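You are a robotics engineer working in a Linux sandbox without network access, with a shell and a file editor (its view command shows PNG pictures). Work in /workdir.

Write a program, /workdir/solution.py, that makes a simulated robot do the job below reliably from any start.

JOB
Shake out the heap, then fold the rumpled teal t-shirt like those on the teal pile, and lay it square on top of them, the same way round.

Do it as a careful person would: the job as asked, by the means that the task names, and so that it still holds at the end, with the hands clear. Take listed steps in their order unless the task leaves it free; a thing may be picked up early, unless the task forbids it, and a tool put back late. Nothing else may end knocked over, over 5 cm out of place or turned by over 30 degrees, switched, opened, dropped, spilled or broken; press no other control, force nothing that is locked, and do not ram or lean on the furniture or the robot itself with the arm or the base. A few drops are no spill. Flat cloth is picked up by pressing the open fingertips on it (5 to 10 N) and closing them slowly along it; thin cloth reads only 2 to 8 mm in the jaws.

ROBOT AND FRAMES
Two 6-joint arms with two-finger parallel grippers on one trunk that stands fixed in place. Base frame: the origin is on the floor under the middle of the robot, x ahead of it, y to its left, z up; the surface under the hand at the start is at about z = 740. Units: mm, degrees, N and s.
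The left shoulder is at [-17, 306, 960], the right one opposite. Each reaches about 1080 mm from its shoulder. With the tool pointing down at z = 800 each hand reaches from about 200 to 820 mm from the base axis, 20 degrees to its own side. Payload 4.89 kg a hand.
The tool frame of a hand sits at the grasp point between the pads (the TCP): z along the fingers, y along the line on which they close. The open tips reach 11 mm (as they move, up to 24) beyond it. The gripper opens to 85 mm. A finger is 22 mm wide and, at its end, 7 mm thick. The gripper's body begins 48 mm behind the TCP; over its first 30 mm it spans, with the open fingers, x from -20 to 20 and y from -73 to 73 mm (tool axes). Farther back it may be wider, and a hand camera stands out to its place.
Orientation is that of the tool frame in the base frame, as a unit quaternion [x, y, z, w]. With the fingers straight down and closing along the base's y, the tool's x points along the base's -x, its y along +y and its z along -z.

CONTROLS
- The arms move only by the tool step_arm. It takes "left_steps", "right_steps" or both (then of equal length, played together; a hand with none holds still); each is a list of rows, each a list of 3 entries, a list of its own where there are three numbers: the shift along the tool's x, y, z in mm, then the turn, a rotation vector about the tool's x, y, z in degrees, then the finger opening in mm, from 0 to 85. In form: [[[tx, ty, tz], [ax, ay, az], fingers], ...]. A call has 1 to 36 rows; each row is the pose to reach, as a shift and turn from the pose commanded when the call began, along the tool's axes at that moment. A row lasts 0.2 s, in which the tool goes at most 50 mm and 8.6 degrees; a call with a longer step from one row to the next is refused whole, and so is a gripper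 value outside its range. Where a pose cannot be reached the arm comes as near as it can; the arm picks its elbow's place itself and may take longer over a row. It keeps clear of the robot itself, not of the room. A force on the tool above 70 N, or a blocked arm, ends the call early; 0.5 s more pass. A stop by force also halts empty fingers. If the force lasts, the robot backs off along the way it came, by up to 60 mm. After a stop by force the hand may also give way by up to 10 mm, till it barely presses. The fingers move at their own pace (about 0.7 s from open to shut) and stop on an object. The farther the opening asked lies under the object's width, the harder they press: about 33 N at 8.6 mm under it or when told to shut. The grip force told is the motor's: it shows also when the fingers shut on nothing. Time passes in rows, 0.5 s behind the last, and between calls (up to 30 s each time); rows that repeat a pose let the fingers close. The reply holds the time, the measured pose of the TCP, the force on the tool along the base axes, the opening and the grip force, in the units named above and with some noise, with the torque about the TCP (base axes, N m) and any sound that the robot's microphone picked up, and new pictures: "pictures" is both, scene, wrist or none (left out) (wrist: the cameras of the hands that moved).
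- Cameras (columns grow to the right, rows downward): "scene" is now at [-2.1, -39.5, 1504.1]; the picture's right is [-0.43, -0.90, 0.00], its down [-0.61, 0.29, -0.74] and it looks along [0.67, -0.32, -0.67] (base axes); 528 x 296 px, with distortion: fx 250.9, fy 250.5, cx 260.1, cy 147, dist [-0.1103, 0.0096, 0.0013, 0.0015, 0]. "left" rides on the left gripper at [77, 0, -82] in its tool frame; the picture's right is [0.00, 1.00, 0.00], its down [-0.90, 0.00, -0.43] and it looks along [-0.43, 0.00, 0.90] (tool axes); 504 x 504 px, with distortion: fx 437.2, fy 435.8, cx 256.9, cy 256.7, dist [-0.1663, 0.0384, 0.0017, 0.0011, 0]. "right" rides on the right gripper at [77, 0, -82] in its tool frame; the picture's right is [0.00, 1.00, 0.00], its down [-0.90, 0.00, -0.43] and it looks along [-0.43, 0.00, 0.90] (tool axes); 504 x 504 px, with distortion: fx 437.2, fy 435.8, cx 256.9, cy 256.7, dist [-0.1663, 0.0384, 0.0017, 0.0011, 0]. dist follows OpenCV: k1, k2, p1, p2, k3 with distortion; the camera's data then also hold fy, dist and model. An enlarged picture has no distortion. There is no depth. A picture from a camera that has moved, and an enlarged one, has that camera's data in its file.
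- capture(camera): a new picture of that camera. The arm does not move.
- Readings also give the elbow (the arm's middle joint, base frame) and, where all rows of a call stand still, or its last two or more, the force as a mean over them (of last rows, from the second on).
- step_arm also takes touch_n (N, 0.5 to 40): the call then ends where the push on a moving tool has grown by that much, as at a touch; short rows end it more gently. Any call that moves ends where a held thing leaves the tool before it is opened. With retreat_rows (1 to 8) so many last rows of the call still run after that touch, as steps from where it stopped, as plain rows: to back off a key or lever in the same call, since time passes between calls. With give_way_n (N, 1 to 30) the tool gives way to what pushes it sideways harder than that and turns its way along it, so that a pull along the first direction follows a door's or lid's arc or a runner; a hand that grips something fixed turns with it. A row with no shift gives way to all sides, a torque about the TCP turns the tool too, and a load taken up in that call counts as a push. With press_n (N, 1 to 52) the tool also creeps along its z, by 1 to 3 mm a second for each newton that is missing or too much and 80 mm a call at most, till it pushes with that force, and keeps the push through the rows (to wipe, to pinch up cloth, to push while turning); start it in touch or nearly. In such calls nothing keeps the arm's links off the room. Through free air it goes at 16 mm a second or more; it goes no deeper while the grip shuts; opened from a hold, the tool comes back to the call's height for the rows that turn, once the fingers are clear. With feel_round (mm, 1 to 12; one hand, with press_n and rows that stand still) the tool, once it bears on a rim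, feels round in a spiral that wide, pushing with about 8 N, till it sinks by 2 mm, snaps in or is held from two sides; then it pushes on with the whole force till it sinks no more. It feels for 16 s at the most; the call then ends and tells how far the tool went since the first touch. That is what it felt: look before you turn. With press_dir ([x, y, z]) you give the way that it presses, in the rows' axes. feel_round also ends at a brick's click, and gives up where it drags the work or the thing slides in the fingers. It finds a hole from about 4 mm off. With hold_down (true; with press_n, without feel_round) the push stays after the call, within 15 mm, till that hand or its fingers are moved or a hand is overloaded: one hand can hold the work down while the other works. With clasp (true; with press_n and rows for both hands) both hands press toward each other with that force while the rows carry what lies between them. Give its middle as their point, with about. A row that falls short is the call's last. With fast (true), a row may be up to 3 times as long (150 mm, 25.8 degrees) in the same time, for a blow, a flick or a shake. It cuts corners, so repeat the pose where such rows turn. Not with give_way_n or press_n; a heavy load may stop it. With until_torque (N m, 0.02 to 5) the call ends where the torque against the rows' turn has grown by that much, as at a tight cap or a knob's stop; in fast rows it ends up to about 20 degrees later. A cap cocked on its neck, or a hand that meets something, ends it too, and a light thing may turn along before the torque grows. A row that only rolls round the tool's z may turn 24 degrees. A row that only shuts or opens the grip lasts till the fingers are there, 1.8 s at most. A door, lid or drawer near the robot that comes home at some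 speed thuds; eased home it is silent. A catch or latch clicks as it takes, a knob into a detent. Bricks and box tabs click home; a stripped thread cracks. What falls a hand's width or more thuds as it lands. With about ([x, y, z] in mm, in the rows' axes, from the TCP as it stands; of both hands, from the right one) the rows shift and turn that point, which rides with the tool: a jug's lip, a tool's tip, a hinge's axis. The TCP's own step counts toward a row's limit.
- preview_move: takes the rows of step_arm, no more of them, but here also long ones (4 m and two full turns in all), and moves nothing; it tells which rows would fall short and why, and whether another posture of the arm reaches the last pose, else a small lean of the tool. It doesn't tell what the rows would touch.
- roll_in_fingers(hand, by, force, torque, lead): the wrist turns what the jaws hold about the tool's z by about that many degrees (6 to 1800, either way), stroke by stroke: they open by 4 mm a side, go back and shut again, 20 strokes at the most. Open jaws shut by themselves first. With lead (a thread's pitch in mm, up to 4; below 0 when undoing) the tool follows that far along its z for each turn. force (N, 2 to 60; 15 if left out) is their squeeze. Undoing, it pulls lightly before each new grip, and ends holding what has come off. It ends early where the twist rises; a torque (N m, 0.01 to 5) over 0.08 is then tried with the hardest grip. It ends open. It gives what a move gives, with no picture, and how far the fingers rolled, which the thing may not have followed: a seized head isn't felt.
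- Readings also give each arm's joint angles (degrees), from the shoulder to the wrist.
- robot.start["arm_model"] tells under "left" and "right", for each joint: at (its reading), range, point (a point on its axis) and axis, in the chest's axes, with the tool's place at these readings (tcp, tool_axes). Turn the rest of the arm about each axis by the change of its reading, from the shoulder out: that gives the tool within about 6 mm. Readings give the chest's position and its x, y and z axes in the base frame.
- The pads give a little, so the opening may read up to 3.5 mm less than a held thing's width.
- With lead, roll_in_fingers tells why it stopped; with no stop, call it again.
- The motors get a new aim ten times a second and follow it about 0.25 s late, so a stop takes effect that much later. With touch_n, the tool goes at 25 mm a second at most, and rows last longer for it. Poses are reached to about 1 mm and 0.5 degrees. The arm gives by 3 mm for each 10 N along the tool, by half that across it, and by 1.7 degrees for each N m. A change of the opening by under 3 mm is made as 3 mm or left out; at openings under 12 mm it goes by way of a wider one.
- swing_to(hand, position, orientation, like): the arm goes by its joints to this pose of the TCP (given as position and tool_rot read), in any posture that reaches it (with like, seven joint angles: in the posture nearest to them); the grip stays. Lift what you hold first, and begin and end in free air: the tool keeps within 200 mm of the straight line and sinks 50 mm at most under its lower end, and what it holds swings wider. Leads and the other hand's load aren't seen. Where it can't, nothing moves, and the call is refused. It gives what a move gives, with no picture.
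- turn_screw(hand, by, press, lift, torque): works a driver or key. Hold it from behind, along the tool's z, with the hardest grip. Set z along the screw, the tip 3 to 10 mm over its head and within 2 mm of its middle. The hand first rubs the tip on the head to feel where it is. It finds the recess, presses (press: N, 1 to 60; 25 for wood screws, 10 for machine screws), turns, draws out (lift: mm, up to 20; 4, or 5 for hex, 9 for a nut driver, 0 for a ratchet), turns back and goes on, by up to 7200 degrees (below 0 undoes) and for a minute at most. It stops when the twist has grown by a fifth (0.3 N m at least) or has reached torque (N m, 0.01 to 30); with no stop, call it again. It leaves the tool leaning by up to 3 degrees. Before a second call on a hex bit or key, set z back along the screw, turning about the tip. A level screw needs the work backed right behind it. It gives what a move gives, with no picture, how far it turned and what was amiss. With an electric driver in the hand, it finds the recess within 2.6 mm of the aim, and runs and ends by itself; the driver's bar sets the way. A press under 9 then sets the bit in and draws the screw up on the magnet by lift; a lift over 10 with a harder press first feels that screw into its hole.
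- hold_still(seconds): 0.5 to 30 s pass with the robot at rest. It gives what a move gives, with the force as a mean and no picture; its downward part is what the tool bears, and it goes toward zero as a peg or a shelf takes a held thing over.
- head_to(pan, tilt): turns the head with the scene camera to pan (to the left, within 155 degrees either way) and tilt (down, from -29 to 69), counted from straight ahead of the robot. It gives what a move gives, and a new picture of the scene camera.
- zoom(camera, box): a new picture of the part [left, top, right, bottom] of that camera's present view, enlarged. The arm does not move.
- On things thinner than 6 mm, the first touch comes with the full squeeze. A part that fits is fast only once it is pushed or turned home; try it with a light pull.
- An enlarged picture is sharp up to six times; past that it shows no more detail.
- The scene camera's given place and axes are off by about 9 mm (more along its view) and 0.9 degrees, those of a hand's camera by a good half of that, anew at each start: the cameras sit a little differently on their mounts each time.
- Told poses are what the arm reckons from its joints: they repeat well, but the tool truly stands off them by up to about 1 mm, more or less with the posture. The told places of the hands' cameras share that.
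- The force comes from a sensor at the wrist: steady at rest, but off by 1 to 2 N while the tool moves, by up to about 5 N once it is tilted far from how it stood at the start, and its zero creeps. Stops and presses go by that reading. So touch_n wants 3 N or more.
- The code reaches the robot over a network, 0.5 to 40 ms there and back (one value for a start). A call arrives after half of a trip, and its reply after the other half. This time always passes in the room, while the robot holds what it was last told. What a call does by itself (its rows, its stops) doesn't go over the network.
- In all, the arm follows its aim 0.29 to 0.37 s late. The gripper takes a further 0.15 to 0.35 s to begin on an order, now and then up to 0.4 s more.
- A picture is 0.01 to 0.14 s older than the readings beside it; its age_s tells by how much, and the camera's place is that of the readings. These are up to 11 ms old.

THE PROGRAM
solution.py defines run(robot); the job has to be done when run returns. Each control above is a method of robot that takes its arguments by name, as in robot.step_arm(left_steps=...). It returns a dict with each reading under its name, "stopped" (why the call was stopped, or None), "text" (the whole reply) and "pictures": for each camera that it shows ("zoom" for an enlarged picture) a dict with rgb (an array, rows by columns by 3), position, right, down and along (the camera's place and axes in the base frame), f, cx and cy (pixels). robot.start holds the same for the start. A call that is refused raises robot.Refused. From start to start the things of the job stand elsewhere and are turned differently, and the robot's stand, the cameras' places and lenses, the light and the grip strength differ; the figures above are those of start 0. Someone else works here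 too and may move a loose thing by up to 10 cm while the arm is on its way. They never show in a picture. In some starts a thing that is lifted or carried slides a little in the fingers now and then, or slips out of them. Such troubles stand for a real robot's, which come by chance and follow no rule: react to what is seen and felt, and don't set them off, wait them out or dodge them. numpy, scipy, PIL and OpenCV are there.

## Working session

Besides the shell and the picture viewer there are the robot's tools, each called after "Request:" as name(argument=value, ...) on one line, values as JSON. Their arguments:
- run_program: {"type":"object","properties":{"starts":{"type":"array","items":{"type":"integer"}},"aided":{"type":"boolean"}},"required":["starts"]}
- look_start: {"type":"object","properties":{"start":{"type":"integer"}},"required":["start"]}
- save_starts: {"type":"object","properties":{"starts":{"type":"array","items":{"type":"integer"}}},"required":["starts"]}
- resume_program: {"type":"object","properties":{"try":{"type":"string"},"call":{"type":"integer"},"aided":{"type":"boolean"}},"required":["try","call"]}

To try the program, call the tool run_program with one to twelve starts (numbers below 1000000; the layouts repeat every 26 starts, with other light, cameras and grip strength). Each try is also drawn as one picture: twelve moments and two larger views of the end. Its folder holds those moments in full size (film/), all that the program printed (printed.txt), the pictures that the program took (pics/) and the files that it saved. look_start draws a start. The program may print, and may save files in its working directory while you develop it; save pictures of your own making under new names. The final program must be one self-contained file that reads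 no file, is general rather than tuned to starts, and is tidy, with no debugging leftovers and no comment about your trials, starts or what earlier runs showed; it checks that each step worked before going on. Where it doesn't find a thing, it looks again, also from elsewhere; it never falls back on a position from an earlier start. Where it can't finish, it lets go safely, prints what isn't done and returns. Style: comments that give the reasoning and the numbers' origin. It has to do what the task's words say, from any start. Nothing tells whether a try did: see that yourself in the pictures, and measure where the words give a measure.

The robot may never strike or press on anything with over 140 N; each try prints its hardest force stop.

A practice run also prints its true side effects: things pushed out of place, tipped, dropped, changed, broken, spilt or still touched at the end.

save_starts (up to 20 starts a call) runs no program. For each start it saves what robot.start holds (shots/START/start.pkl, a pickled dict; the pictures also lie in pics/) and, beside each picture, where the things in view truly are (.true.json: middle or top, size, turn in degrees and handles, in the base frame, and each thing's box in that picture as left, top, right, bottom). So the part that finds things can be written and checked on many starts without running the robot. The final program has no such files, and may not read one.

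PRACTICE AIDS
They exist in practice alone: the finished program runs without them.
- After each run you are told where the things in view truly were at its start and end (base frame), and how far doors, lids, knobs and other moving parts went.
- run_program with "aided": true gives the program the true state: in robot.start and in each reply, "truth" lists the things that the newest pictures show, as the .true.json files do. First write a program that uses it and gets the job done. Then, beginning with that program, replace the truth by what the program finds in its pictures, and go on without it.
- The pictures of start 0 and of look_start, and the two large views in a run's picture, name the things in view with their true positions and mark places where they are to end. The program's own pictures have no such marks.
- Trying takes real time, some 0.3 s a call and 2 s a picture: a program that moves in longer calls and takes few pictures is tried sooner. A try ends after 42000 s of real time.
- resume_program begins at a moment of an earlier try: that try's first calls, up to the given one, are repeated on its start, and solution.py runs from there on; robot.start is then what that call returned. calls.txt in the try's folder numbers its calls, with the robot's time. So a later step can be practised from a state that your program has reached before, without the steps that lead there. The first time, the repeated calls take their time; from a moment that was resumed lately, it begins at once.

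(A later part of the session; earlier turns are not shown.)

```bash
cd /workdir; cat dev/p8_starts.py | cut -c1-200 | head -20; cat dev/variants.py; cat dev/p9_debug.py; cat dev/mock.py
```

```text
STARTS = {(-25.3, 42.4): 0, (-19.9, 46.5): 1, (-33.0, 44.7): 2, (-30.6, 43.5): 3, (-31.3, 42.5): 4, (-31.2, 46.5): 5, (-21.0, 42.5): 6, (-33.2, 42.6): 7, (-24.2, 41.9): 8, (-24.8, 42.2): 9, (-22.0, 41

S1 = (((70, 80), (135, 140)), ((60, 52), (0, 7)))
S2 = (((70, 80), (135, 140), (170, 135)), ((120, 100), (85, 42), (35, 26), (0, 7)))
S3 = (((70, 80), (125, 135)), ((70, 85), (35, 40), (-15, 24), (-35, 7)))
S4 = (((60, 70), (140, 150), (160, 150)), ((100, 105), (60, 55), (20, 25), (-10, 7)))
VARIANTS = {
 0: dict(hem='H2', spath=S1, bite=('press', 9)),
 1: dict(hem='H1', spath=S2, bite=('press', 9), step=10),
 2: dict(hem='H3', spath=S3, bite=('plain', 8), force=9, pjaw=66),
 3: dict(hem='H4', spath=S4, bite=('press', 14), pjaw=48),
 6: dict(hem='H5', spath=S2, bite=('plain', 8), roll=20, step=10, force=9),
 8: dict(hem='H2', hjaw=46, spath=S2, sjaw=54, bite=('press', 14), shut=4, pjaw=66, plift=0),
 9: dict(hem='H1', hjaw=46, spath=S3, sjaw=36, bite=('plain', 14), roll=20, first=-1),
 10: dict(hem='H2', hjaw=30, spath=S4, sjaw=36, bite=('press', 9), force=9, hemlet='open', pjaw=48, step=6),
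 11: dict(hem='H1', hjaw=32, spath=S1, sjaw=30, bite=('plain', 8), roll=20, hemlet='open', shut=4, psweep=0),
 13: dict(hem='H4', hjaw=46, spath=S2, sjaw=54, bite=('press', 9), sweep=0, first=-1, spread=74),
 14: dict(hem='H5', hjaw=46, spath=S4, bite=('plain', 14), step=6, pjaw=66, spread=74, plift=0.35),
 15: dict(hem='H3', hjaw=30, spath=S3, sjaw=36, bite=('press', 14), force=4, first=-1, pjaw=40),
}


import time, pickle, traceback
T0 = time.time()
V = {}
LOG = []
np.set_printoptions(precision=1, suppress=True, linewidth=200)
def note(*a):
    print(*[round(float(x), 1) if isinstance(x, (float, np.floating)) else x for x in a])
def truth_of(r):
    for t in r.get('truth', []):
        if t['name'] == 'teal t-shirt': return t
def state(job, tag):
    r = job.arms.reply
    print('[%s] real %d t %.0f' % (tag, time.time() - T0, r['t']), *['%s z%.1f F%.1f o%.1f g%.0f' % (h[0].upper(), r[h + '_position'][2], r[h + '_ft_force'][2], r[h + '_opening'], r[h + '_grasp_force']) for h in HANDS])
    t = truth_of(r)
    if t and tag in ('laid out', 'strip', 'packet', 'end'): print('    truth', {k: (np.array(v, int).tolist() if k in ('own_corners', 'corners', 'neck', 'centre') else v) for k, v in t.items() if k not in ('name', 'box')})
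NV = [0]
def debug_view(job, shape, xy, hands=None, z=None):
    NV[0] += 1
    cams = [job.hand_camera(h) for h in (hands or HANDS) if h in job.arms.reply['pictures']]
    xs = np.arange(xy[0] + 270, xy[0] - 270, -1.); ys = np.arange(xy[1] + 290, xy[1] - 290, -1.)
    Y, X = np.meshgrid(ys, xs); G = np.dstack([X, Y, np.full_like(X, z or job.table + 3)])
    im = np.zeros(G.shape, np.uint8); best = np.zeros(X.shape)
    for c in cams:
        u, v = c.pixels(G); st = 1 / np.linalg.norm(G - c.place, axis=2)
        use = (u > 0) & (u < 503) & (v > 0) & (v < c.rows) & (st > best)
        im[use] = cv2.remap(c.rgb, u, v, cv2.INTER_LINEAR)[use]; best[use] = st[use]
    im = cv2.convertScaleAbs(im[:, :, ::-1], alpha=1.4)
    if shape is not None:
        for p in shape.outline[::4]:
            cv2.circle(im, (int(round(ys[0] - p[1])), int(round(xs[0] - p[0]))), 0, (0, 255, 255))
        pickle.dump((shape.outline, shape.print, shape.whole), open('shape%02d.pkl' % NV[0], 'wb'))
    cv2.imwrite('top%02d.png' % NV[0], im)
def debug_hands(job):
    NV[0] += 1
    cv2.imwrite('hands%02d.png' % NV[0], np.hstack([job.arms.reply['pictures'][h]['rgb'] for h in HANDS])[:, :, ::-1])
def debug_scene(job, p=None, R=100):
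    NV[0] += 1
    if p is None:
        p = np.mean([job.arms.pose[h].tip for h in V.get('hands', HANDS)], axis=0); p[2] = max(760, p[2] - 130) if p[2] < 1080 or job.arms.pose['left'].jaw == 0 else 745
    c = Camera(dict(position=[-4, 0, 1492], right=[0, -1, 0], down=[-.766, 0, -.643], along=[.643, 0, -.766], f=251, cx=260, cy=147, rgb=np.zeros((296, 528, 3)), dist=[-.11, .01, 0, 0, 0]))
    u, v = [float(x) for x in c.pixels(p)]
    H = int(R * .7); u = np.clip(u, R, 528 - R); v = np.clip(v, H, 296 - H)
    r = job.robot.zoom(camera='scene', box=[int(u - R), int(v - H), int(u + R), int(v + H)])
    cv2.imwrite('side%02d.png' % NV[0], r['pictures']['zoom']['rgb'][:, :, ::-1])
def start_no(robot):
    return STARTS.get(tuple(robot.start['head pan, tilt']))
def run(robot):
    k = start_no(robot); V.update(VARIANTS.get(k, {})); print('start', k, V)
    job = Job(robot)
    try:
        job.do()
    except Exception:
        print(traceback.format_exc()[-500:], job.arms.reply['text'][:600]); state(job, 'end')
    for _ in range(40): print(' ' * 100)
"""Kinematic stand-in for the robot with a scripted flat shirt: only to catch coding errors."""
import sys,os,pickle,json,numpy as np,cv2,importlib.util
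from scipy.spatial.transform import Rotation as Rot
sp=importlib.util.spec_from_file_location('sol',sys.argv[1]); S=importlib.util.module_from_spec(sp); sp.loader.exec_module(S)
class Refused(Exception): pass
half=[(0,160),(255,160),(250,205),(325,240),(385,130),(408,60),(428,50)]
FLAT=np.array(half+[(s,-w) for s,w in half[::-1]],float)
HEAP=np.array([(36,-123),(101,-70),(85,-50),(100,-20),(110,20),(90,55),(42,77),(-60,106),(-72,75),(-95,64),(-85,40),(-100,10),(-72,-30),(-55,-80),(-27,-98),(5,-92)],float)
class Robot:
    Refused=Refused
    def __init__(s,k):
        s.start=pickle.load(open(f'/workdir/shots/{k}/start.pkl','rb')); s.t=0; s.n=0
        T=json.load(open(f'/workdir/shots/{k}/pics/000_scene.true.json'))['things']
        s.pile=T[1]; c=np.array(T[0]['centre'][:2]); th=S.bearing(np.array(T[0]['neck'][:2])-c)+22
        s.poly=c+HEAP@Rot.from_euler('z',th,degrees=True).as_matrix()[:2,:2].T
        s.p={h:np.array(s.start[h+'_position']) for h in S.HANDS}; s.r={h:Rot.from_quat(s.start[h+'_tool_rot']) for h in S.HANDS}; s.j={h:85 for h in S.HANDS}
        s.stage=0
        s.fing={h:s.start['pictures'][h]['rgb'] for h in S.HANDS}
    def render(s,c,hand=None):
        H,W=(504,504) if hand else (296,528)
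        im=np.full((H,W,3),(135,130,132),np.uint8); cam=S.Camera(dict(c,rgb=im))
        def fill(P,z,col):
            P=np.concatenate([np.linspace(a,b,30) for a,b in zip(P,np.roll(P,-1,0))]); u,v=cam.pixels(np.c_[P,np.full(len(P),z)]); ok=u!=-9
            if ok.sum()>3: cv2.fillPoly(im,[(np.c_[u,v][ok]*16).astype(np.int32)],col,cv2.LINE_AA,4)
        if s.poly is not None: fill(s.poly,743,(40,105,110))
        if s.poly is not None and s.stage>1: fill(np.array([(530,s.y-55),(545,s.y-55),(545,s.y+55),(530,s.y+55)]),743,(200,195,170))
        f=S.Frame(s.pile['centre'][:2],S.unit(s.pile['yaw']+90))
        fill(np.array([f.at(*q) for q in [(-114,-94),(88,-94),(114,-50),(114,50),(88,94),(-114,94)]]),788,(40,105,110))
        for q in ([(-62,-55),(-50,-55),(-50,55),(-62,55)],[(-35,-10),(15,-25),(15,25),(-35,10)]): fill(np.array([f.at(*x) for x in q]),788,(200,195,170))
        if hand:
            for x in ([(60,335),(88,335),(100,385),(50,503),(0,503),(0,420)],[(454,335),(426,335),(414,385),(464,503),(503,503),(503,420)]): cv2.fillPoly(im,[np.array(x)],(20,20,20))
        return dict(c,rgb=im)
    def hcam(s,h):
        r=s.r[h]; return s.render(dict(position=s.p[h]+r.apply([77,0,-82]),right=r.apply([0,1,0]),down=r.apply([-.903,0,-.43]),along=r.apply([-.43,0,.903]),f=437.2,fy=435.8,cx=256.9,cy=256.7,dist=[-.1663,.0384,.0017,.0011,0]),h)
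    def rep(s,pics={}):
        d=dict(t=s.t,stopped=None,text='',pictures=pics)
        for h in S.HANDS: d.update({h+'_position':s.p[h].tolist(),h+'_tool_rot':s.r[h].as_quat().tolist(),h+'_opening':max(4,s.j[h]),h+'_ft_force':[0,0,0],h+'_grasp_force':30})
        return d
    def head_to(s,pan,tilt): return s.rep()
    def hold_still(s,seconds): return s.rep()
    def preview_move(s,**k): return dict(text='every row is in reach',stopped=None)
    def capture(s,camera): return s.rep({camera:s.hcam(camera) if camera!='scene' else s.zoom('scene',[0,0,528,296])['pictures']['zoom']})
    def zoom(s,camera,box):
        k=528/(box[2]-box[0])*.95
        return s.rep({'zoom':s.render(dict(position=[-4,0,1492],right=[0,-1,0],down=[-.766,0,-.643],along=[.643,0,-.766],f=251*k,cx=264+(260-(box[0]+box[2])/2)*k,cy=148+(147-(box[1]+box[3])/2)*k))})
    def release(s):
        s.stage+=1; y=(s.p['left'][1]+s.p['right'][1])/2
        if s.stage==1: s.poly=np.array([(465,y+160),(465,y-160),(690,y-160),(700,y-205),(745,y-255),(750,y-160),(750,y+160),(745,y+255),(700,y+205),(690,y+160)])
        if s.stage==2: s.y=y; s.poly=np.c_[283+FLAT[:,0],y+FLAT[:,1]]
        if s.stage in (3,4):
            if y>s.y: s.poly[:,1]=np.minimum(s.poly[:,1],s.y+94)
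            else: s.poly[:,1]=np.maximum(s.poly[:,1],s.y-94)
        if s.stage==5: s.poly=None
    def step_arm(s,pictures=None,fast=False,touch_n=None,press_n=None,**k):
        rel=False; st=None
        for h in S.HANDS:
            rows=k.get(h+'_steps')
            if not rows: continue
            assert len(rows)<=36; json.dumps(rows)
            if touch_n and len(rows)>3: rows=rows[:len(rows)*2//3]; st='force changed by as much as was asked'
            p0,r0=s.p[h],s.r[h]
            for t,a,j in rows:
                p,r=p0+r0.apply(t),r0*Rot.from_rotvec(a,degrees=True); m=3 if fast else 1
                assert np.linalg.norm(p-s.p[h])<=50*m and np.degrees((s.r[h].inv()*r).magnitude())<=8.6*m and 0<=j<=85,(h,np.linalg.norm(p-s.p[h]),np.degrees((s.r[h].inv()*r).magnitude()))
                rel|=s.j[h]==0 and j>0; s.p[h],s.r[h],s.j[h]=p,r,j
                z=r.apply([0,0,1]); lean=np.degrees(np.arccos(np.clip(-z[2],-1,1)))*S.unit(S.bearing(z)); P=S.Pose(p+24*z,0,lean)
                e=S.wrist_point(h,P)
                if np.linalg.norm(e-S.SHOULDER[h])>815 or e[1]>528 or np.hypot(*(p-242*z-S.SHOULDER[h])[:2])<245: print('   MOCK reach/wall',h,p.round(),np.linalg.norm(e-S.SHOULDER[h]).round(),e.round())
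            n=len(rows)
        s.t+=.2*n+.5
        if rel: s.release()
        r=s.rep({h:s.hcam(h) for h in S.HANDS if pictures and k.get(h+'_steps')}); r['stopped']=st
        return r
os.makedirs('/tmp/mock',exist_ok=True); os.chdir('/tmp/mock')
for k in sys.argv[2:]:
    getattr(S,'V',{}).clear(); getattr(S,'NV',[0])[0]=0; S.run(Robot(int(k)))
```

```bash
cd /workdir; ls runs/010_start11 runs/010_start11/* | head -80; grep -v '^ *$' runs/010_start11/printed.txt | cut -c1-330; cat dev/sheet.py
```

```text
runs/010_start11/calls.txt
runs/010_start11/film.png
runs/010_start11/hands05.png
runs/010_start11/hands07.png
runs/010_start11/hands09.png
runs/010_start11/hands11.png
runs/010_start11/hands15.png
runs/010_start11/hands18.png
runs/010_start11/printed.txt
runs/010_start11/shape01.pkl
runs/010_start11/shape02.pkl
runs/010_start11/shape04.pkl
runs/010_start11/shape08.pkl
runs/010_start11/shape12.pkl
runs/010_start11/shape19.pkl
runs/010_start11/side03.png
runs/010_start11/side06.png
runs/010_start11/side10.png
runs/010_start11/side13.png
runs/010_start11/side14.png
runs/010_start11/side16.png
runs/010_start11/side17.png
runs/010_start11/side20.png
runs/010_start11/solution.py
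runs/010_start11/top01.png
runs/010_start11/top02.png
runs/010_start11/top04.png
runs/010_start11/top08.png
runs/010_start11/top12.png
runs/010_start11/top19.png

runs/010_start11:
calls.txt
film
film.png
hands05.png
hands07.png
hands09.png
hands11.png
hands15.png
hands18.png
pics
printed.txt
shape01.pkl
shape02.pkl
shape04.pkl
shape08.pkl
shape12.pkl
shape19.pkl
side03.png
side06.png
side10.png
side13.png
side14.png
side16.png
side17.png
side20.png
solution.py
top01.png
top02.png
top04.png
top08.png
top12.png
top19.png

runs/010_start11/film:
00_0s.png
01_7s.png
02_28s.png
03_44s.png
04_55s.png
05_69s.png
06_89s.png
07_106s.png
08_122s.png
09_137s.png
10_165s.png
11_175s.png

runs/010_start11/pics:
start 11 {'hem': 'H1', 'hjaw': 32, 'spath': (((70, 80), (135, 140)), ((60, 52), (0, 7))), 'sjaw': 30, 'bite': ('plain', 8), 'roll': 20, 'hemlet': 'open', 'shut': 4, 'psweep': 0}
calibrate 4 2.9 [  -1.2   -0.8   -9.2   -0.2    0.     0.1   -2.6   -0.9   -0.6    0.2   -0.1   -0.   401.7 -279.   778.3]
pile 181 x 228 mm at (432, -295), turned 5.5, taper 31, overhang 5, fill 0.93 778.3 print [-23.9   2.9] [-67.4 -48.5  22.5  57.4]
corner left [ 677. -327.] [1. 2.]
corner right [ 767. -559.] [-4.   4.2]
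[pinched 24] real 521 t 36 L z766.7 F5.8 o2.5 g9 R z766.9 F6.0 o3.6 g4
[bitten] real 650 t 39 L z767.0 F0.8 o2.5 g19 R z767.1 F2.3 o3.2 g19
[taut] real 956 t 46 L z1201.7 F0.1 o2.2 g19 R z1202.7 F-0.5 o3.2 g19
[laid] real 1333 t 58 L z1114.8 F-0.3 o24.1 g0 R z1114.3 F0.4 o24.1 g0
take left [474. 272. 740.] [0. 0.] [0. 0.] 1.1
take right [493.  14. 740.] [0. 0.] [ 0. -1.] 1.4
[pinched 32] real 1583 t 69 L z766.6 F5.9 o4.7 g2 R z766.6 F5.9 o4.0 g24
[bitten] real 1882 t 76 L z767.2 F0.6 o2.5 g13 R z766.6 F6.2 o4.0 g24
[bitten] real 2224 t 83 L z766.9 F1.4 o2.5 g11 R z766.6 F6.0 o4.0 g24
[laid out] real 2500 t 95 L z1113.7 F0.3 o24.5 g0 R z1112.8 F-0.1 o24.1 g0
    truth {'centre': [511, 95, 746], 'corners': [[659, 234, 745], [294, 255, 749], [290, -58, 750], [628, -91, 749]], 'top_z': 774.0, 'own_corners': [[298, 251, 742], [290, -58, 750], [634, -40, 764], [561, 242, 748]], 'lies_open': 0.86, 'neck': [705, 85, 742]}
spread 311 x 424 mm, sleeves 18 and 26, collar 152 wide and -2 aside, area 1274, print 3583 [290.8 101.2] -1.5 print [287.1  10.3]
take left [304. 197. 740.] [0. 0.] [-1.  1.] 1.5
take right [664. 188. 740.] [ 0. -0.] [-1.  6.] 6.4
[pinched 30] real 2793 t 106 L z766.6 F6.0 o4.0 g4 R z766.5 F4.3 o4.0 g9
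[bitten] real 2877 t 108 L z766.9 F2.7 o2.9 g18 R z766.9 F1.9 o3.6 g18
[turned] real 3091 t 113 L z768.7 F1.1 o2.9 g19 R z769.2 F1.2 o3.6 g18
SHORT t: 115.1
left_position: [303.9, 213.4, 772.6]
left_tool_rot: [0.013, 0.985, -0.172, -0.001]
left_ft_force: [-0.3, 0.1, 0.6]
left_ft_torque: [0.07, -0.05, 0.01]
left_opening: 19.4
left_grasp_force: 0.1
left_joint angles: [-2.1, 6.0, 0.0, 159.7, 164.5, 70.2, -3.9]
left_elbow: [105.0, 415.2, 1383.1]
le
first fold [103.6 113.8 124. ] max 124.5 other side [-148.9 -145.5] print [289.5  17.4]
take right [302.   8. 740.] [0. 0.] [ 0. -2.] 2.0
take left [665.  17. 740.] [0. 0.] [-1. -5.] 3.9
[pinched 30] real 3488 t 130 L z766.3 F6.3 o3.6 g4 R z766.6 F5.3 o3.2 g3
[bitten] real 3569 t 132 L z766.6 F3.0 o2.5 g23 R z767.3 F0.8 o2.5 g24
[turned] real 3727 t 137 L z769.5 F0.3 o2.2 g24 R z769.2 F1.4 o2.5 g24
strip 200 x 437 mm at (497, 105), turned 0.4, taper 9, overhang 6, fill 0.95 [205.8  -4.4]
[strip] real 3803 t 143 L z1113.3 F0.1 o24.1 g0 R z1112.6 F0.3 o24.5 g0
    truth {'centre': [511, 107, 749], 'corners': [[679, 1, 754], [679, 207, 750], [286, 205, 748], [286, 1, 751]], 'top_z': 771.0, 'own_corners': [[289, 153, 742], [292, 53, 742], [613, 46, 741], [597, 112, 749]], 'lies_open': 0.57, 'neck': [705, 92, 742]}
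take left [482. 171. 740.] [0. 0.] [-1.  1.] 1.2
take right [483.  39. 740.] [0. 0.] [-1. -1.] 1.8
[pinched 56] real 4271 t 153 L z768.1 F5.5 o7.2 g14 R z766.8 F5.9 o4.7 g4
[bitten] real 4390 t 155 L z768.1 F6.1 o7.2 g14 R z767.0 F3.0 o3.6 g24
[lifted] real 4490 t 157 L z988.7 F0.1 o6.8 g14 R z987.5 F-0.8 o3.6 g24
[laid] real 4837 t 165 L z820.6 F3.6 o7.2 g14 R z817.4 F4.7 o3.6 g24
stack 230 x 243 mm at (437, -285), turned 6.2, taper 38, overhang 6, fill 0.91
[end] real 5049 t 175 L z1072.8 F0.1 o85.0 g0 R z1120.9 F-0.5 o85.3 g0
    truth {'centre': [429, -287, 799], 'corners': [[537, -388, 794], [497, -163, 795], [312, -208, 799], [337, -400, 798]], 'top_z': 824.0, 'own_corners': [[492, -197, 798], [523, -370, 792], [490, -333, 800], [476, -247, 799]], 'lies_open': 0.33, 'neck': [548, -285, 788]}
import sys,cv2,numpy as np
# sheet.py out cols height files...
out,cols,h=sys.argv[1],int(sys.argv[2]),int(sys.argv[3])
ims=[]
for f in sys.argv[4:]:
    im=cv2.imread(f); im=cv2.resize(im,(int(im.shape[1]*h/im.shape[0]),h),interpolation=cv2.INTER_CUBIC if h>im.shape[0] else cv2.INTER_AREA)
    cv2.putText(im,f[5:-4].replace('start','') if f.startswith('runs') else f,(3,14),0,0.45,(0,255,255),1); ims.append(im)
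rows=[np.hstack(ims[i:i+cols]) for i in range(0,len(ims),cols)]
w=max(r.shape[1] for r in rows)
cv2.imwrite(out,np.vstack([np.pad(r,((0,0),(0,w-r.shape[1]),(0,0))) for r in rows]))
```

```bash
cd /workdir; cat runs/010_start11/calls.txt | cut -c1-150 | head -80
```

```text
1 1.3 s head_to
2 3.6 s step_arm
3 5.0 s step_arm
4 5.1 s zoom
5 6.8 s step_arm
6 10.1 s step_arm
7 11.5 s step_arm
8 14.9 s step_arm
9 16.9 s step_arm
10 18.9 s step_arm
11 22.3 s step_arm
12 22.3 s zoom
13 24.8 s step_arm
14 28.4 s step_arm
15 29.6 s step_arm
16 36.5 s step_arm
17 38.7 s step_arm
18 43.5 s step_arm
19 45.9 s step_arm
20 48.8 s step_arm
21 53.7 s step_arm
22 55.3 s step_arm
23 57.8 s step_arm
24 61.2 s step_arm
25 62.4 s step_arm
26 69.3 s step_arm
27 76.3 s step_arm
28 82.6 s step_arm
29 85.6 s step_arm
30 85.6 s zoom
31 89.3 s step_arm
32 91.5 s step_arm
33 94.8 s step_arm
34 98.2 s step_arm
35 99.5 s step_arm
36 106.3 s step_arm
37 108.4 s step_arm
38 110.5 s step_arm
39 110.5 s zoom
40 113.2 s step_arm
41 115.1 s step_arm
42 118.3 s step_arm
43 121.7 s step_arm
44 123.0 s step_arm
45 129.8 s step_arm
46 132.1 s step_arm
47 134.2 s step_arm
48 134.2 s zoom
49 136.7 s step_arm
50 139.6 s step_arm
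51 142.8 s step_arm
52 143.0 s zoom
53 145.2 s step_arm
54 146.5 s step_arm
55 153.3 s step_arm
56 155.2 s step_arm
57 157.4 s step_arm
58 157.5 s zoom
59 160.8 s step_arm
60 160.8 s zoom
61 164.7 s step_arm
62 164.7 s zoom
63 169.1 s step_arm
64 171.6 s step_arm
65 174.8 s step_arm
66 174.8 s zoom
```

```bash
cd /workdir; R=runs/010_start11; python3 dev/sheet.py view/a.png 3 520 $R/top01.png $R/top02.png $R/top04.png $R/top08.png $R/top12.png $R/top19.png; python3 dev/sheet.py view/b.png 4 330 $R/side03.png $R/side06.png $R/side10.png $R/side13.png $R/side14.png $R/side16.png $R/side17.png $R/side20.png
```

```text
(no output)
```

View /workdir/view/a.png

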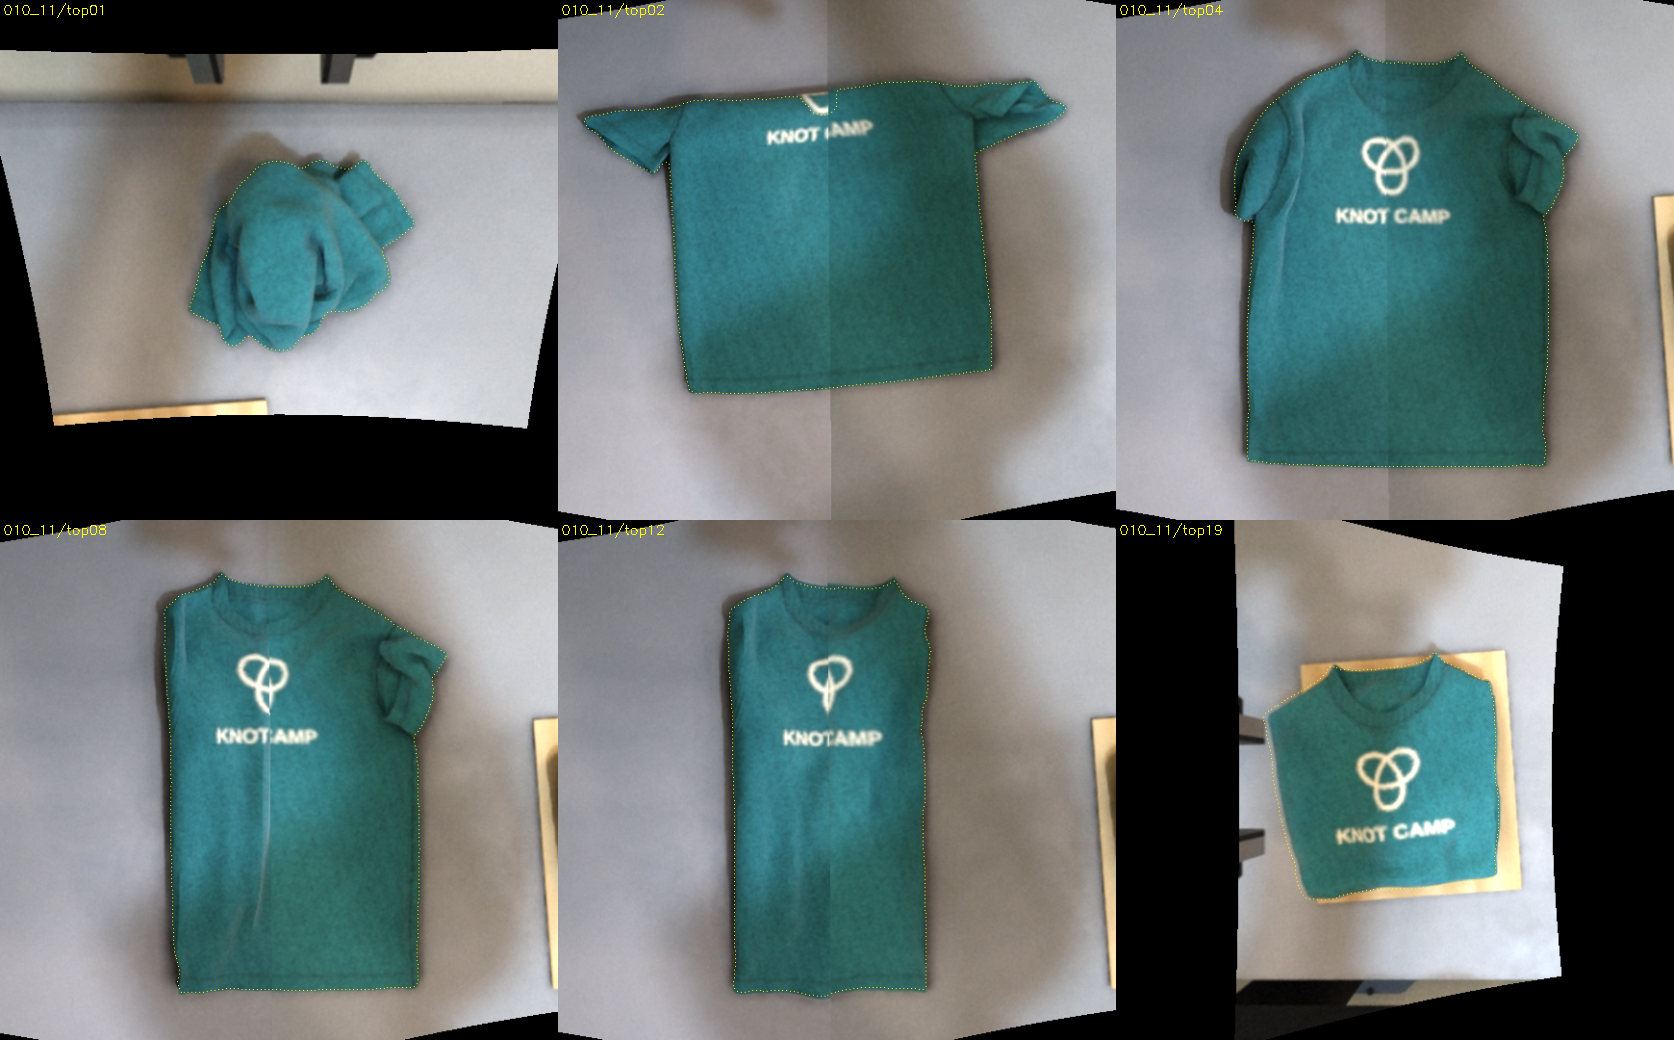

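View /workdir/view/b.png

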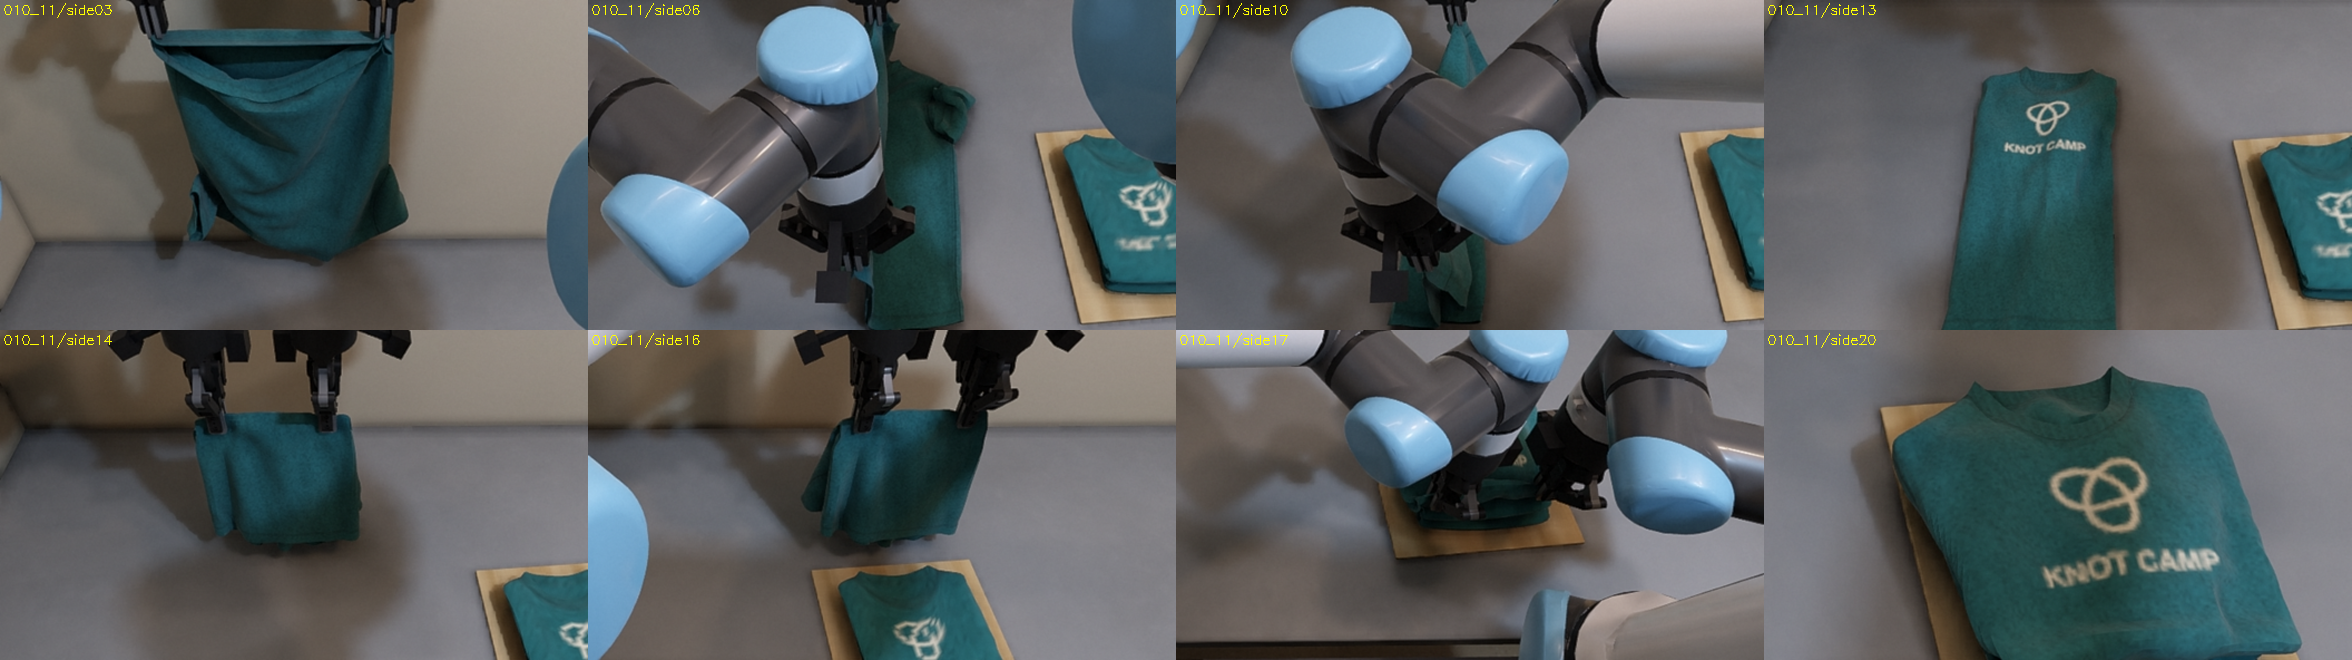

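View /workdir/runs/010_start11/film.png

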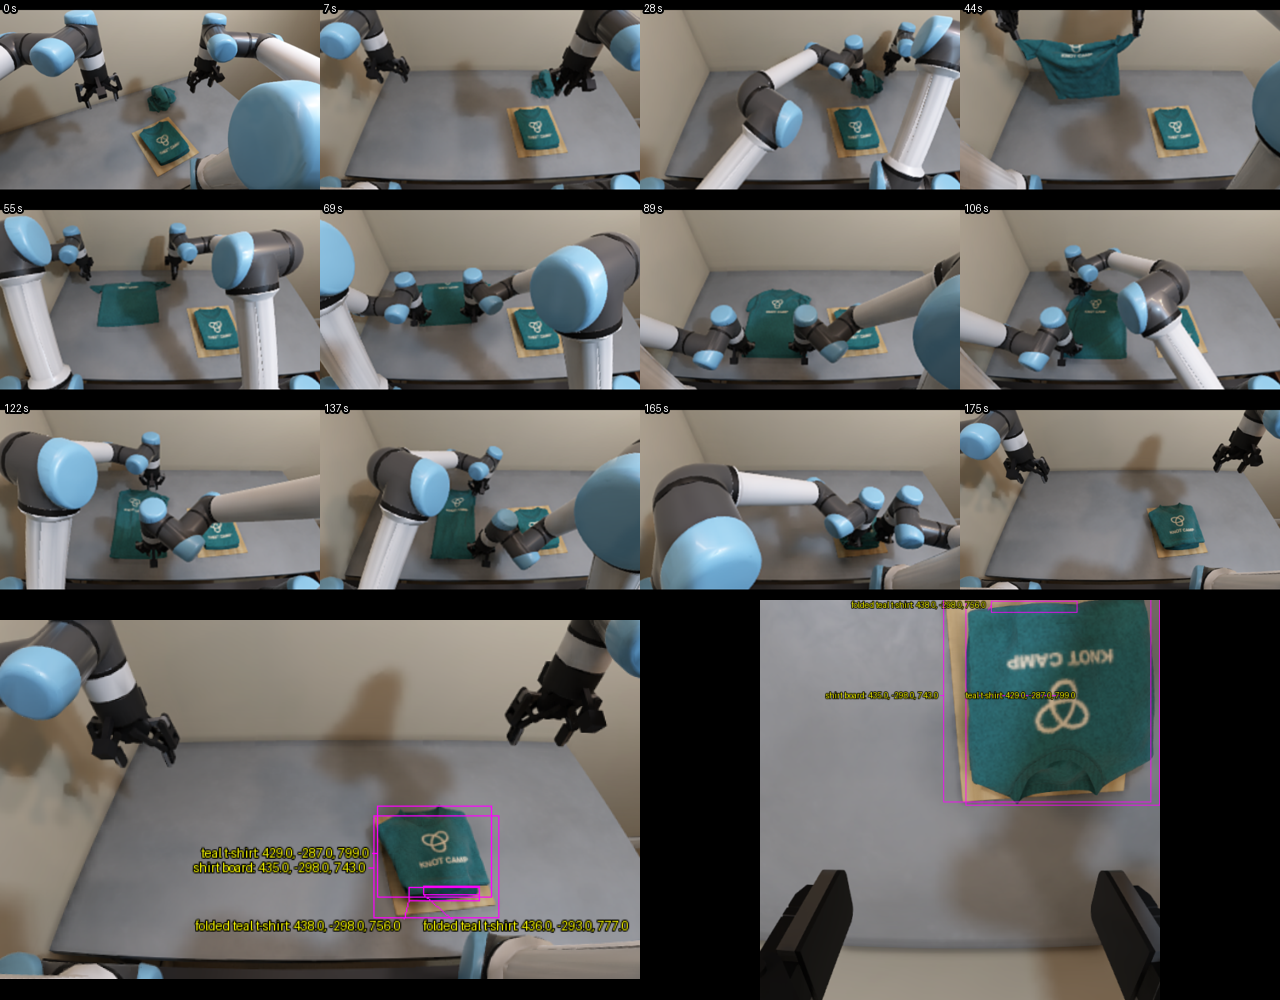

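```bash
cd /workdir; S="0 1 2 3 6 8 9 10 11 13 14 15"; python3 dev/sheet.py view/a.png 4 440 $(for k in $S; do echo runs/010_start$k/top04.png; done); python3 dev/sheet.py view/b.png 4 440 $(for k in $S; do echo runs/010_start$k/top12.png; done);  python3 dev/sheet.py view/c.png 4 440 $(for k in $S; do echo runs/010_start$k/top19.png; done); for k in $S; do echo == $k; grep -E "truth|^strip|^first|^spread" runs/010_start$k/printed.txt | cut -c1-270; done
```

```text
== 0
    truth {'centre': [493, 102, 745], 'corners': [[604, -135, 748], [631, 263, 748], [274, 252, 742], [274, -56, 742]], 'top_z': 770.0, 'own_corners': [[274, 252, 742], [274, -56, 742], [611, -127, 748], [547, 252, 749]], 'lies_open': 0.91, 'neck': [689, 108, 742]}
spread 323 x 426 mm, sleeves 26 and 78, collar 147 wide and 6 aside, area 1341, print 4041 [274.8 101. ] 0.3 print [284.8  11. ]
first fold [132.2 130.7 129.3] max 135.1 other side [-125.5 -125.5] print [289.   34.9]
strip 207 x 426 mm at (485, 123), turned 1.5, taper -14, overhang 4, fill 0.95 [210.4 -14.5]
    truth {'centre': [496, 124, 748], 'corners': [[679, 22, 750], [670, 218, 742], [267, 205, 747], [284, 10, 749]], 'top_z': 767.0, 'own_corners': [[270, 173, 742], [275, 49, 742], [601, 127, 741], [577, 117, 744]], 'lies_open': 0.56, 'neck': [686, 118, 742]}
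    truth {'centre': [370, -275, 798], 'corners': [[492, -364, 802], [458, -155, 795], [261, -180, 795], [277, -386, 800]], 'top_z': 817.0, 'own_corners': [[441, -201, 801], [453, -352, 796], [426, -275, 797], [422, -258, 797]], 'lies_open': 0.33, 'neck': [482, -270, 77
== 1
    truth {'centre': [512, 123, 744], 'corners': [[658, -54, 753], [649, 304, 752], [289, 281, 742], [289, -41, 742]], 'top_z': 771.0, 'own_corners': [[289, 281, 742], [289, -41, 742], [636, 4, 756], [613, 284, 749]], 'lies_open': 0.89, 'neck': [707, 113, 742]}
spread 312 x 432 mm, sleeves 33 and 17, collar 129 wide and 2 aside, area 1323, print 3248 [287.7 120.8] -0.0 print [287.4   6.2]
first fold [107.9 113.2 118.6] max 125.2 other side [-141.7 -135.9] print [294.   19.8]
strip 204 x 439 mm at (500, 123), turned -0.4, taper 1, overhang 6, fill 0.96 [211.9 -15.9]
    truth {'centre': [515, 123, 747], 'corners': [[692, 12, 752], [694, 223, 748], [288, 227, 749], [292, 11, 751]], 'top_z': 765.0, 'own_corners': [[286, 187, 742], [292, 61, 742], [635, 129, 749], [611, 134, 743]], 'lies_open': 0.6, 'neck': [709, 116, 742]}
    truth {'centre': [411, -265, 798], 'corners': [[539, -185, 785], [348, -139, 806], [278, -328, 798], [464, -403, 803]], 'top_z': 822.0, 'own_corners': [[520, -202, 790], [464, -362, 799], [463, -315, 798], [484, -232, 800]], 'lies_open': 0.35, 'neck': [523, -315, 78
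== 2
    truth {'centre': [504, 104, 745], 'corners': [[636, 266, 750], [283, 259, 742], [279, -44, 752], [607, -124, 750]], 'top_z': 774.0, 'own_corners': [[283, 259, 742], [279, -39, 742], [605, -113, 749], [563, 282, 749]], 'lies_open': 0.9, 'neck': [701, 105, 742]}
spread 309 x 431 mm, sleeves 39 and 75, collar 146 wide and 2 aside, area 1330, print 3482 [281.3 109.9] -0.8 print [291.1  -0.8]
first fold [147.1 148.3 149.5] max 162.3 other side [-106.2 -111.2] print [291.7  46.9]
strip 218 x 439 mm at (495, 118), turned -1.3, taper -11, overhang 6, fill 0.95 [213.  -35.4]
    truth {'centre': [508, 116, 747], 'corners': [[688, 3, 755], [690, 210, 751], [283, 230, 747], [285, 5, 746]], 'top_z': 767.0, 'own_corners': [[280, 199, 742], [286, 59, 741], [607, 111, 748], [601, 153, 744]], 'lies_open': 0.63, 'neck': [702, 102, 742]}
    truth {'centre': [393, -312, 794], 'corners': [[503, -427, 801], [465, -178, 783], [278, -219, 784], [303, -429, 792]], 'top_z': 813.0, 'own_corners': [[464, -196, 780], [486, -372, 799], [433, -315, 800], [454, -242, 799]], 'lies_open': 0.36, 'neck': [513, -321, 78
== 3
    truth {'centre': [513, 105, 745], 'corners': [[624, -125, 750], [651, 270, 754], [287, 234, 751], [295, -40, 743]], 'top_z': 772.0, 'own_corners': [[298, 221, 742], [302, -31, 742], [623, -115, 743], [585, 246, 750]], 'lies_open': 0.89, 'neck': [708, 114, 742]}
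spread 318 x 434 mm, sleeves 25 and 78, collar 144 wide and -3 aside, area 1350, print 4047 [286.   96.3] 1.8 print [290.4  11.2]
first fold [138.7 147.6 156.5] max 156.2 other side [-105.9 -107.1] print [294.4  53.8]
strip 210 x 429 mm at (500, 134), turned 4.3, taper -13, overhang 10, fill 0.96 [214.6 -18.9]
    truth {'centre': [514, 135, 748], 'corners': [[703, 47, 752], [689, 232, 744], [290, 223, 752], [298, 3, 749]], 'top_z': 766.0, 'own_corners': [[290, 188, 742], [299, 43, 742], [606, 174, 758], [615, 140, 748]], 'lies_open': 0.58, 'neck': [706, 135, 742]}
    truth {'centre': [398, -352, 798], 'corners': [[512, -448, 807], [502, -256, 807], [296, -251, 793], [296, -449, 787]], 'top_z': 821.0, 'own_corners': [[467, -276, 798], [476, -437, 795], [442, -336, 807], [452, -329, 800]], 'lies_open': 0.32, 'neck': [516, -362, 78
== 6
    truth {'centre': [491, 117, 746], 'corners': [[593, -114, 747], [622, 292, 758], [293, 265, 742], [305, -38, 756]], 'top_z': 779.0, 'own_corners': [[304, 266, 743], [311, -17, 742], [593, -114, 747], [576, 272, 747]], 'lies_open': 0.85, 'neck': [682, 115, 742]}
spread 321 x 399 mm, sleeves 13 and 83, collar 144 wide and 1 aside, area 1273, print 3699 [295.6 120.7] 0.7 print [257.3   1. ]
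first fold [ 90.6 105.  119.4] max 122.9 other side [-144.2 -146.4] print [264.5   8.8]
strip 211 x 441 mm at (481, 116), turned 4.9, taper -19, overhang 17, fill 0.94 [185.3 -10.1]
    truth {'centre': [493, 117, 748], 'corners': [[678, 25, 747], [666, 230, 750], [278, 198, 748], [273, -13, 752]], 'top_z': 771.0, 'own_corners': [[306, 168, 752], [303, -2, 744], [575, 132, 746], [594, 131, 745]], 'lies_open': 0.6, 'neck': [687, 114, 742]}
    truth {'centre': [402, -280, 794], 'corners': [[527, -363, 765], [450, -139, 795], [270, -216, 792], [341, -411, 793]], 'top_z': 817.0, 'own_corners': [[439, -140, 775], [527, -358, 756], [426, -266, 793], [441, -225, 798]], 'lies_open': 0.34, 'neck': [517, -262, 79
== 8
    truth {'centre': [488, 100, 746], 'corners': [[594, -118, 747], [634, 249, 750], [301, 261, 758], [306, -57, 751]], 'top_z': 772.0, 'own_corners': [[307, 257, 742], [306, -44, 741], [580, -121, 741], [543, 244, 751]], 'lies_open': 0.85, 'neck': [681, 102, 742]}
spread 324 x 395 mm, sleeves 7 and 71, collar 136 wide and 2 aside, area 1260, print 3797 [297.5 101.9] 1.2 print [257.3  -0.4]
first fold [135.5 132.7 129.8] max 140.8 other side [-116.1 -128.9] print [263.9  29.3]
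strip 211 x 431 mm at (481, 113), turned 0.4, taper -9, overhang 3, fill 0.94 [183.8 -23.3]
    truth {'centre': [492, 110, 748], 'corners': [[668, 3, 762], [669, 201, 755], [276, 209, 747], [270, 4, 751]], 'top_z': 767.0, 'own_corners': [[288, 168, 752], [283, 40, 751], [617, 118, 749], [606, 110, 741]], 'lies_open': 0.59, 'neck': [683, 96, 742]}
    truth {'centre': [380, -361, 797], 'corners': [[493, -266, 793], [317, -228, 787], [257, -431, 800], [435, -499, 812]], 'top_z': 822.0, 'own_corners': [[479, -309, 792], [436, -465, 794], [428, -387, 793], [463, -353, 796]], 'lies_open': 0.32, 'neck': [471, -416, 77
== 9
    truth {'centre': [514, 99, 745], 'corners': [[625, -140, 748], [653, 259, 747], [288, 256, 742], [296, -60, 742]], 'top_z': 774.0, 'own_corners': [[288, 256, 742], [296, -60, 742], [630, -132, 748], [565, 252, 749]], 'lies_open': 0.92, 'neck': [712, 103, 742]}
spread 318 x 435 mm, sleeves 23 and 83, collar 133 wide and -3 aside, area 1374, print 3261 [291.4  99.2] 0.3 print [288.6   7.3]
first fold [-146.1 -142.2 -138.3] max 147.2 other side [105.3 113.2] print [291.3 -35.6]
strip 222 x 442 mm at (502, 98), turned 2.5, taper -5, overhang 3, fill 0.95 [211.3  34.9]
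    truth {'centre': [513, 98, 747], 'corners': [[701, 6, 758], [684, 215, 745], [282, 199, 746], [293, -25, 745]], 'top_z': 764.0, 'own_corners': [[280, 166, 742], [294, 19, 741], [606, 82, 741], [602, 111, 752]], 'lies_open': 0.64, 'neck': [708, 111, 742]}
    truth {'centre': [390, -307, 794], 'corners': [[495, -196, 793], [307, -185, 800], [275, -389, 800], [467, -429, 786]], 'top_z': 819.0, 'own_corners': [[495, -235, 798], [463, -415, 786], [441, -356, 793], [437, -286, 800]], 'lies_open': 0.35, 'neck': [501, -325, 78
== 10
    truth {'centre': [504, 104, 745], 'corners': [[615, -135, 744], [644, 267, 751], [296, 255, 746], [306, -61, 747]], 'top_z': 769.0, 'own_corners': [[295, 247, 742], [310, -53, 742], [624, -124, 749], [568, 252, 751]], 'lies_open': 0.88, 'neck': [696, 107, 742]}
spread 318 x 405 mm, sleeves 21 and 82, collar 140 wide and 6 aside, area 1305, print 3881 [301.6 101.1] 1.4 print [268.   10.6]
first fold [143.2 141.8 140.3] max 144.9 other side [-113.5 -116.5] print [268.8  41.3]
strip 199 x 425 mm at (495, 120), turned -0.5, taper -28, overhang 5, fill 0.95 [194.1 -27.8]
    truth {'centre': [506, 114, 749], 'corners': [[691, 194, 748], [298, 220, 755], [284, 15, 742], [683, 9, 752]], 'top_z': 769.0, 'own_corners': [[305, 187, 747], [300, 31, 742], [600, 83, 748], [606, 122, 745]], 'lies_open': 0.56, 'neck': [696, 95, 742]}
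    truth {'centre': [414, -287, 797], 'corners': [[532, -382, 809], [506, -177, 796], [302, -195, 799], [322, -391, 800]], 'top_z': 819.0, 'own_corners': [[477, -176, 794], [512, -391, 789], [449, -301, 800], [465, -254, 800]], 'lies_open': 0.33, 'neck': [532, -296, 78
== 11
    truth {'centre': [511, 95, 746], 'corners': [[659, 234, 745], [294, 255, 749], [290, -58, 750], [628, -91, 749]], 'top_z': 774.0, 'own_corners': [[298, 251, 742], [290, -58, 750], [634, -40, 764], [561, 242, 748]], 'lies_open': 0.86, 'neck': [705, 85, 742]}
spread 311 x 424 mm, sleeves 18 and 26, collar 152 wide and -2 aside, area 1274, print 3583 [290.8 101.2] -1.5 print [287.1  10.3]
first fold [103.6 113.8 124. ] max 124.5 other side [-148.9 -145.5] print [289.5  17.4]
strip 200 x 437 mm at (497, 105), turned 0.4, taper 9, overhang 6, fill 0.95 [205.8  -4.4]
    truth {'centre': [511, 107, 749], 'corners': [[679, 1, 754], [679, 207, 750], [286, 205, 748], [286, 1, 751]], 'top_z': 771.0, 'own_corners': [[289, 153, 742], [292, 53, 742], [613, 46, 741], [597, 112, 749]], 'lies_open': 0.57, 'neck': [705, 92, 742]}
    truth {'centre': [429, -287, 799], 'corners': [[537, -388, 794], [497, -163, 795], [312, -208, 799], [337, -400, 798]], 'top_z': 824.0, 'own_corners': [[492, -197, 798], [523, -370, 792], [490, -333, 800], [476, -247, 799]], 'lies_open': 0.33, 'neck': [548, -285, 78
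== 13
    truth {'centre': [516, 113, 745], 'corners': [[669, -48, 755], [659, 277, 748], [293, 242, 742], [293, -44, 745]], 'top_z': 768.0, 'own_corners': [[301, 220, 742], [293, -44, 745], [625, 6, 757], [595, 236, 748]], 'lies_open': 0.85, 'neck': [709, 109, 744]}
spread 306 x 430 mm, sleeves 17 and 16, collar 134 wide and 17 aside, area 1275, print 4026 [292.3  97.1] 2.6 print [288.7   9.1]
first fold [-115.9 -114.4 -112.9] max 124.2 other side [134.7 146. ] print [289.5 -11.5]
strip 214 x 440 mm at (501, 106), turned 2.5, taper -22, overhang 17, fill 0.95 [209.3  11.4]
    truth {'centre': [515, 106, 747], 'corners': [[718, 52, 754], [687, 223, 750], [291, 198, 766], [300, -26, 742]], 'top_z': 772.0, 'own_corners': [[289, 164, 742], [296, -15, 742], [627, 5, 748], [630, 132, 748]], 'lies_open': 0.6, 'neck': [711, 107, 742]}
    truth {'centre': [435, -245, 795], 'corners': [[522, -368, 764], [522, -119, 789], [330, -140, 793], [340, -357, 795]], 'top_z': 819.0, 'own_corners': [[514, -153, 798], [517, -373, 755], [491, -340, 792], [502, -208, 800]], 'lies_open': 0.34, 'neck': [554, -243, 78
== 14
    truth {'centre': [488, 101, 746], 'corners': [[593, -120, 752], [611, 277, 745], [275, 234, 743], [312, -56, 759]], 'top_z': 777.0, 'own_corners': [[296, 231, 742], [323, -41, 742], [591, -120, 744], [555, 242, 751]], 'lies_open': 0.82, 'neck': [676, 106, 742]}
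spread 317 x 401 mm, sleeves 4 and 83, collar 141 wide and -17 aside, area 1234, print 3631 [290.1  98.9] 3.0 print [259.5   1.5]
first fold [142.2 136.2 130.2] max 155.8 other side [-106.7 -122.9] print [262.5  32.7]
strip 208 x 421 mm at (479, 125), turned -2.2, taper -44, overhang 23, fill 0.97 [190.8 -19. ]
    truth {'centre': [487, 120, 749], 'corners': [[662, 10, 754], [656, 221, 747], [275, 237, 742], [281, 12, 748]], 'top_z': 771.0, 'own_corners': [[295, 219, 751], [305, 46, 752], [593, 136, 757], [585, 132, 749]], 'lies_open': 0.58, 'neck': [674, 105, 742]}
    truth {'centre': [371, -304, 794], 'corners': [[491, -393, 792], [441, -175, 786], [255, -216, 791], [282, -414, 787]], 'top_z': 821.0, 'own_corners': [[428, -169, 759], [450, -421, 769], [441, -287, 795], [418, -259, 802]], 'lies_open': 0.35, 'neck': [489, -286, 78
== 15
    truth {'centre': [509, 97, 745], 'corners': [[615, -145, 746], [646, 266, 752], [285, 257, 742], [281, -57, 747]], 'top_z': 779.0, 'own_corners': [[285, 257, 742], [281, -57, 747], [621, -138, 744], [580, 256, 741]], 'lies_open': 0.92, 'neck': [701, 98, 742]}
spread 319 x 428 mm, sleeves 19 and 88, collar 144 wide and 8 aside, area 1366, print 3929 [285.6 101.6] 0.1 print [293.6   1.8]
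first fold [-146.4 -150.7 -154.9] max 157.5 other side [109.7 104.8] print [297.5 -51.9]
strip 216 x 433 mm at (501, 90), turned -1.5, taper -24, overhang 6, fill 0.96 [214.5  38.1]
    truth {'centre': [513, 89, 747], 'corners': [[688, -8, 741], [694, 194, 744], [290, 207, 745], [285, -14, 748]], 'top_z': 763.0, 'own_corners': [[287, 162, 742], [285, 27, 742], [601, 62, 741], [620, 88, 753]], 'lies_open': 0.61, 'neck': [705, 86, 742]}
    truth {'centre': [398, -294, 788], 'corners': [[488, -436, 752], [456, -142, 757], [288, -198, 796], [304, -405, 780]], 'top_z': 810.0, 'own_corners': [[475, -176, 750], [470, -396, 768], [495, -379, 781], [464, -213, 801]], 'lies_open': 0.39, 'neck': [513, -277, 78
```

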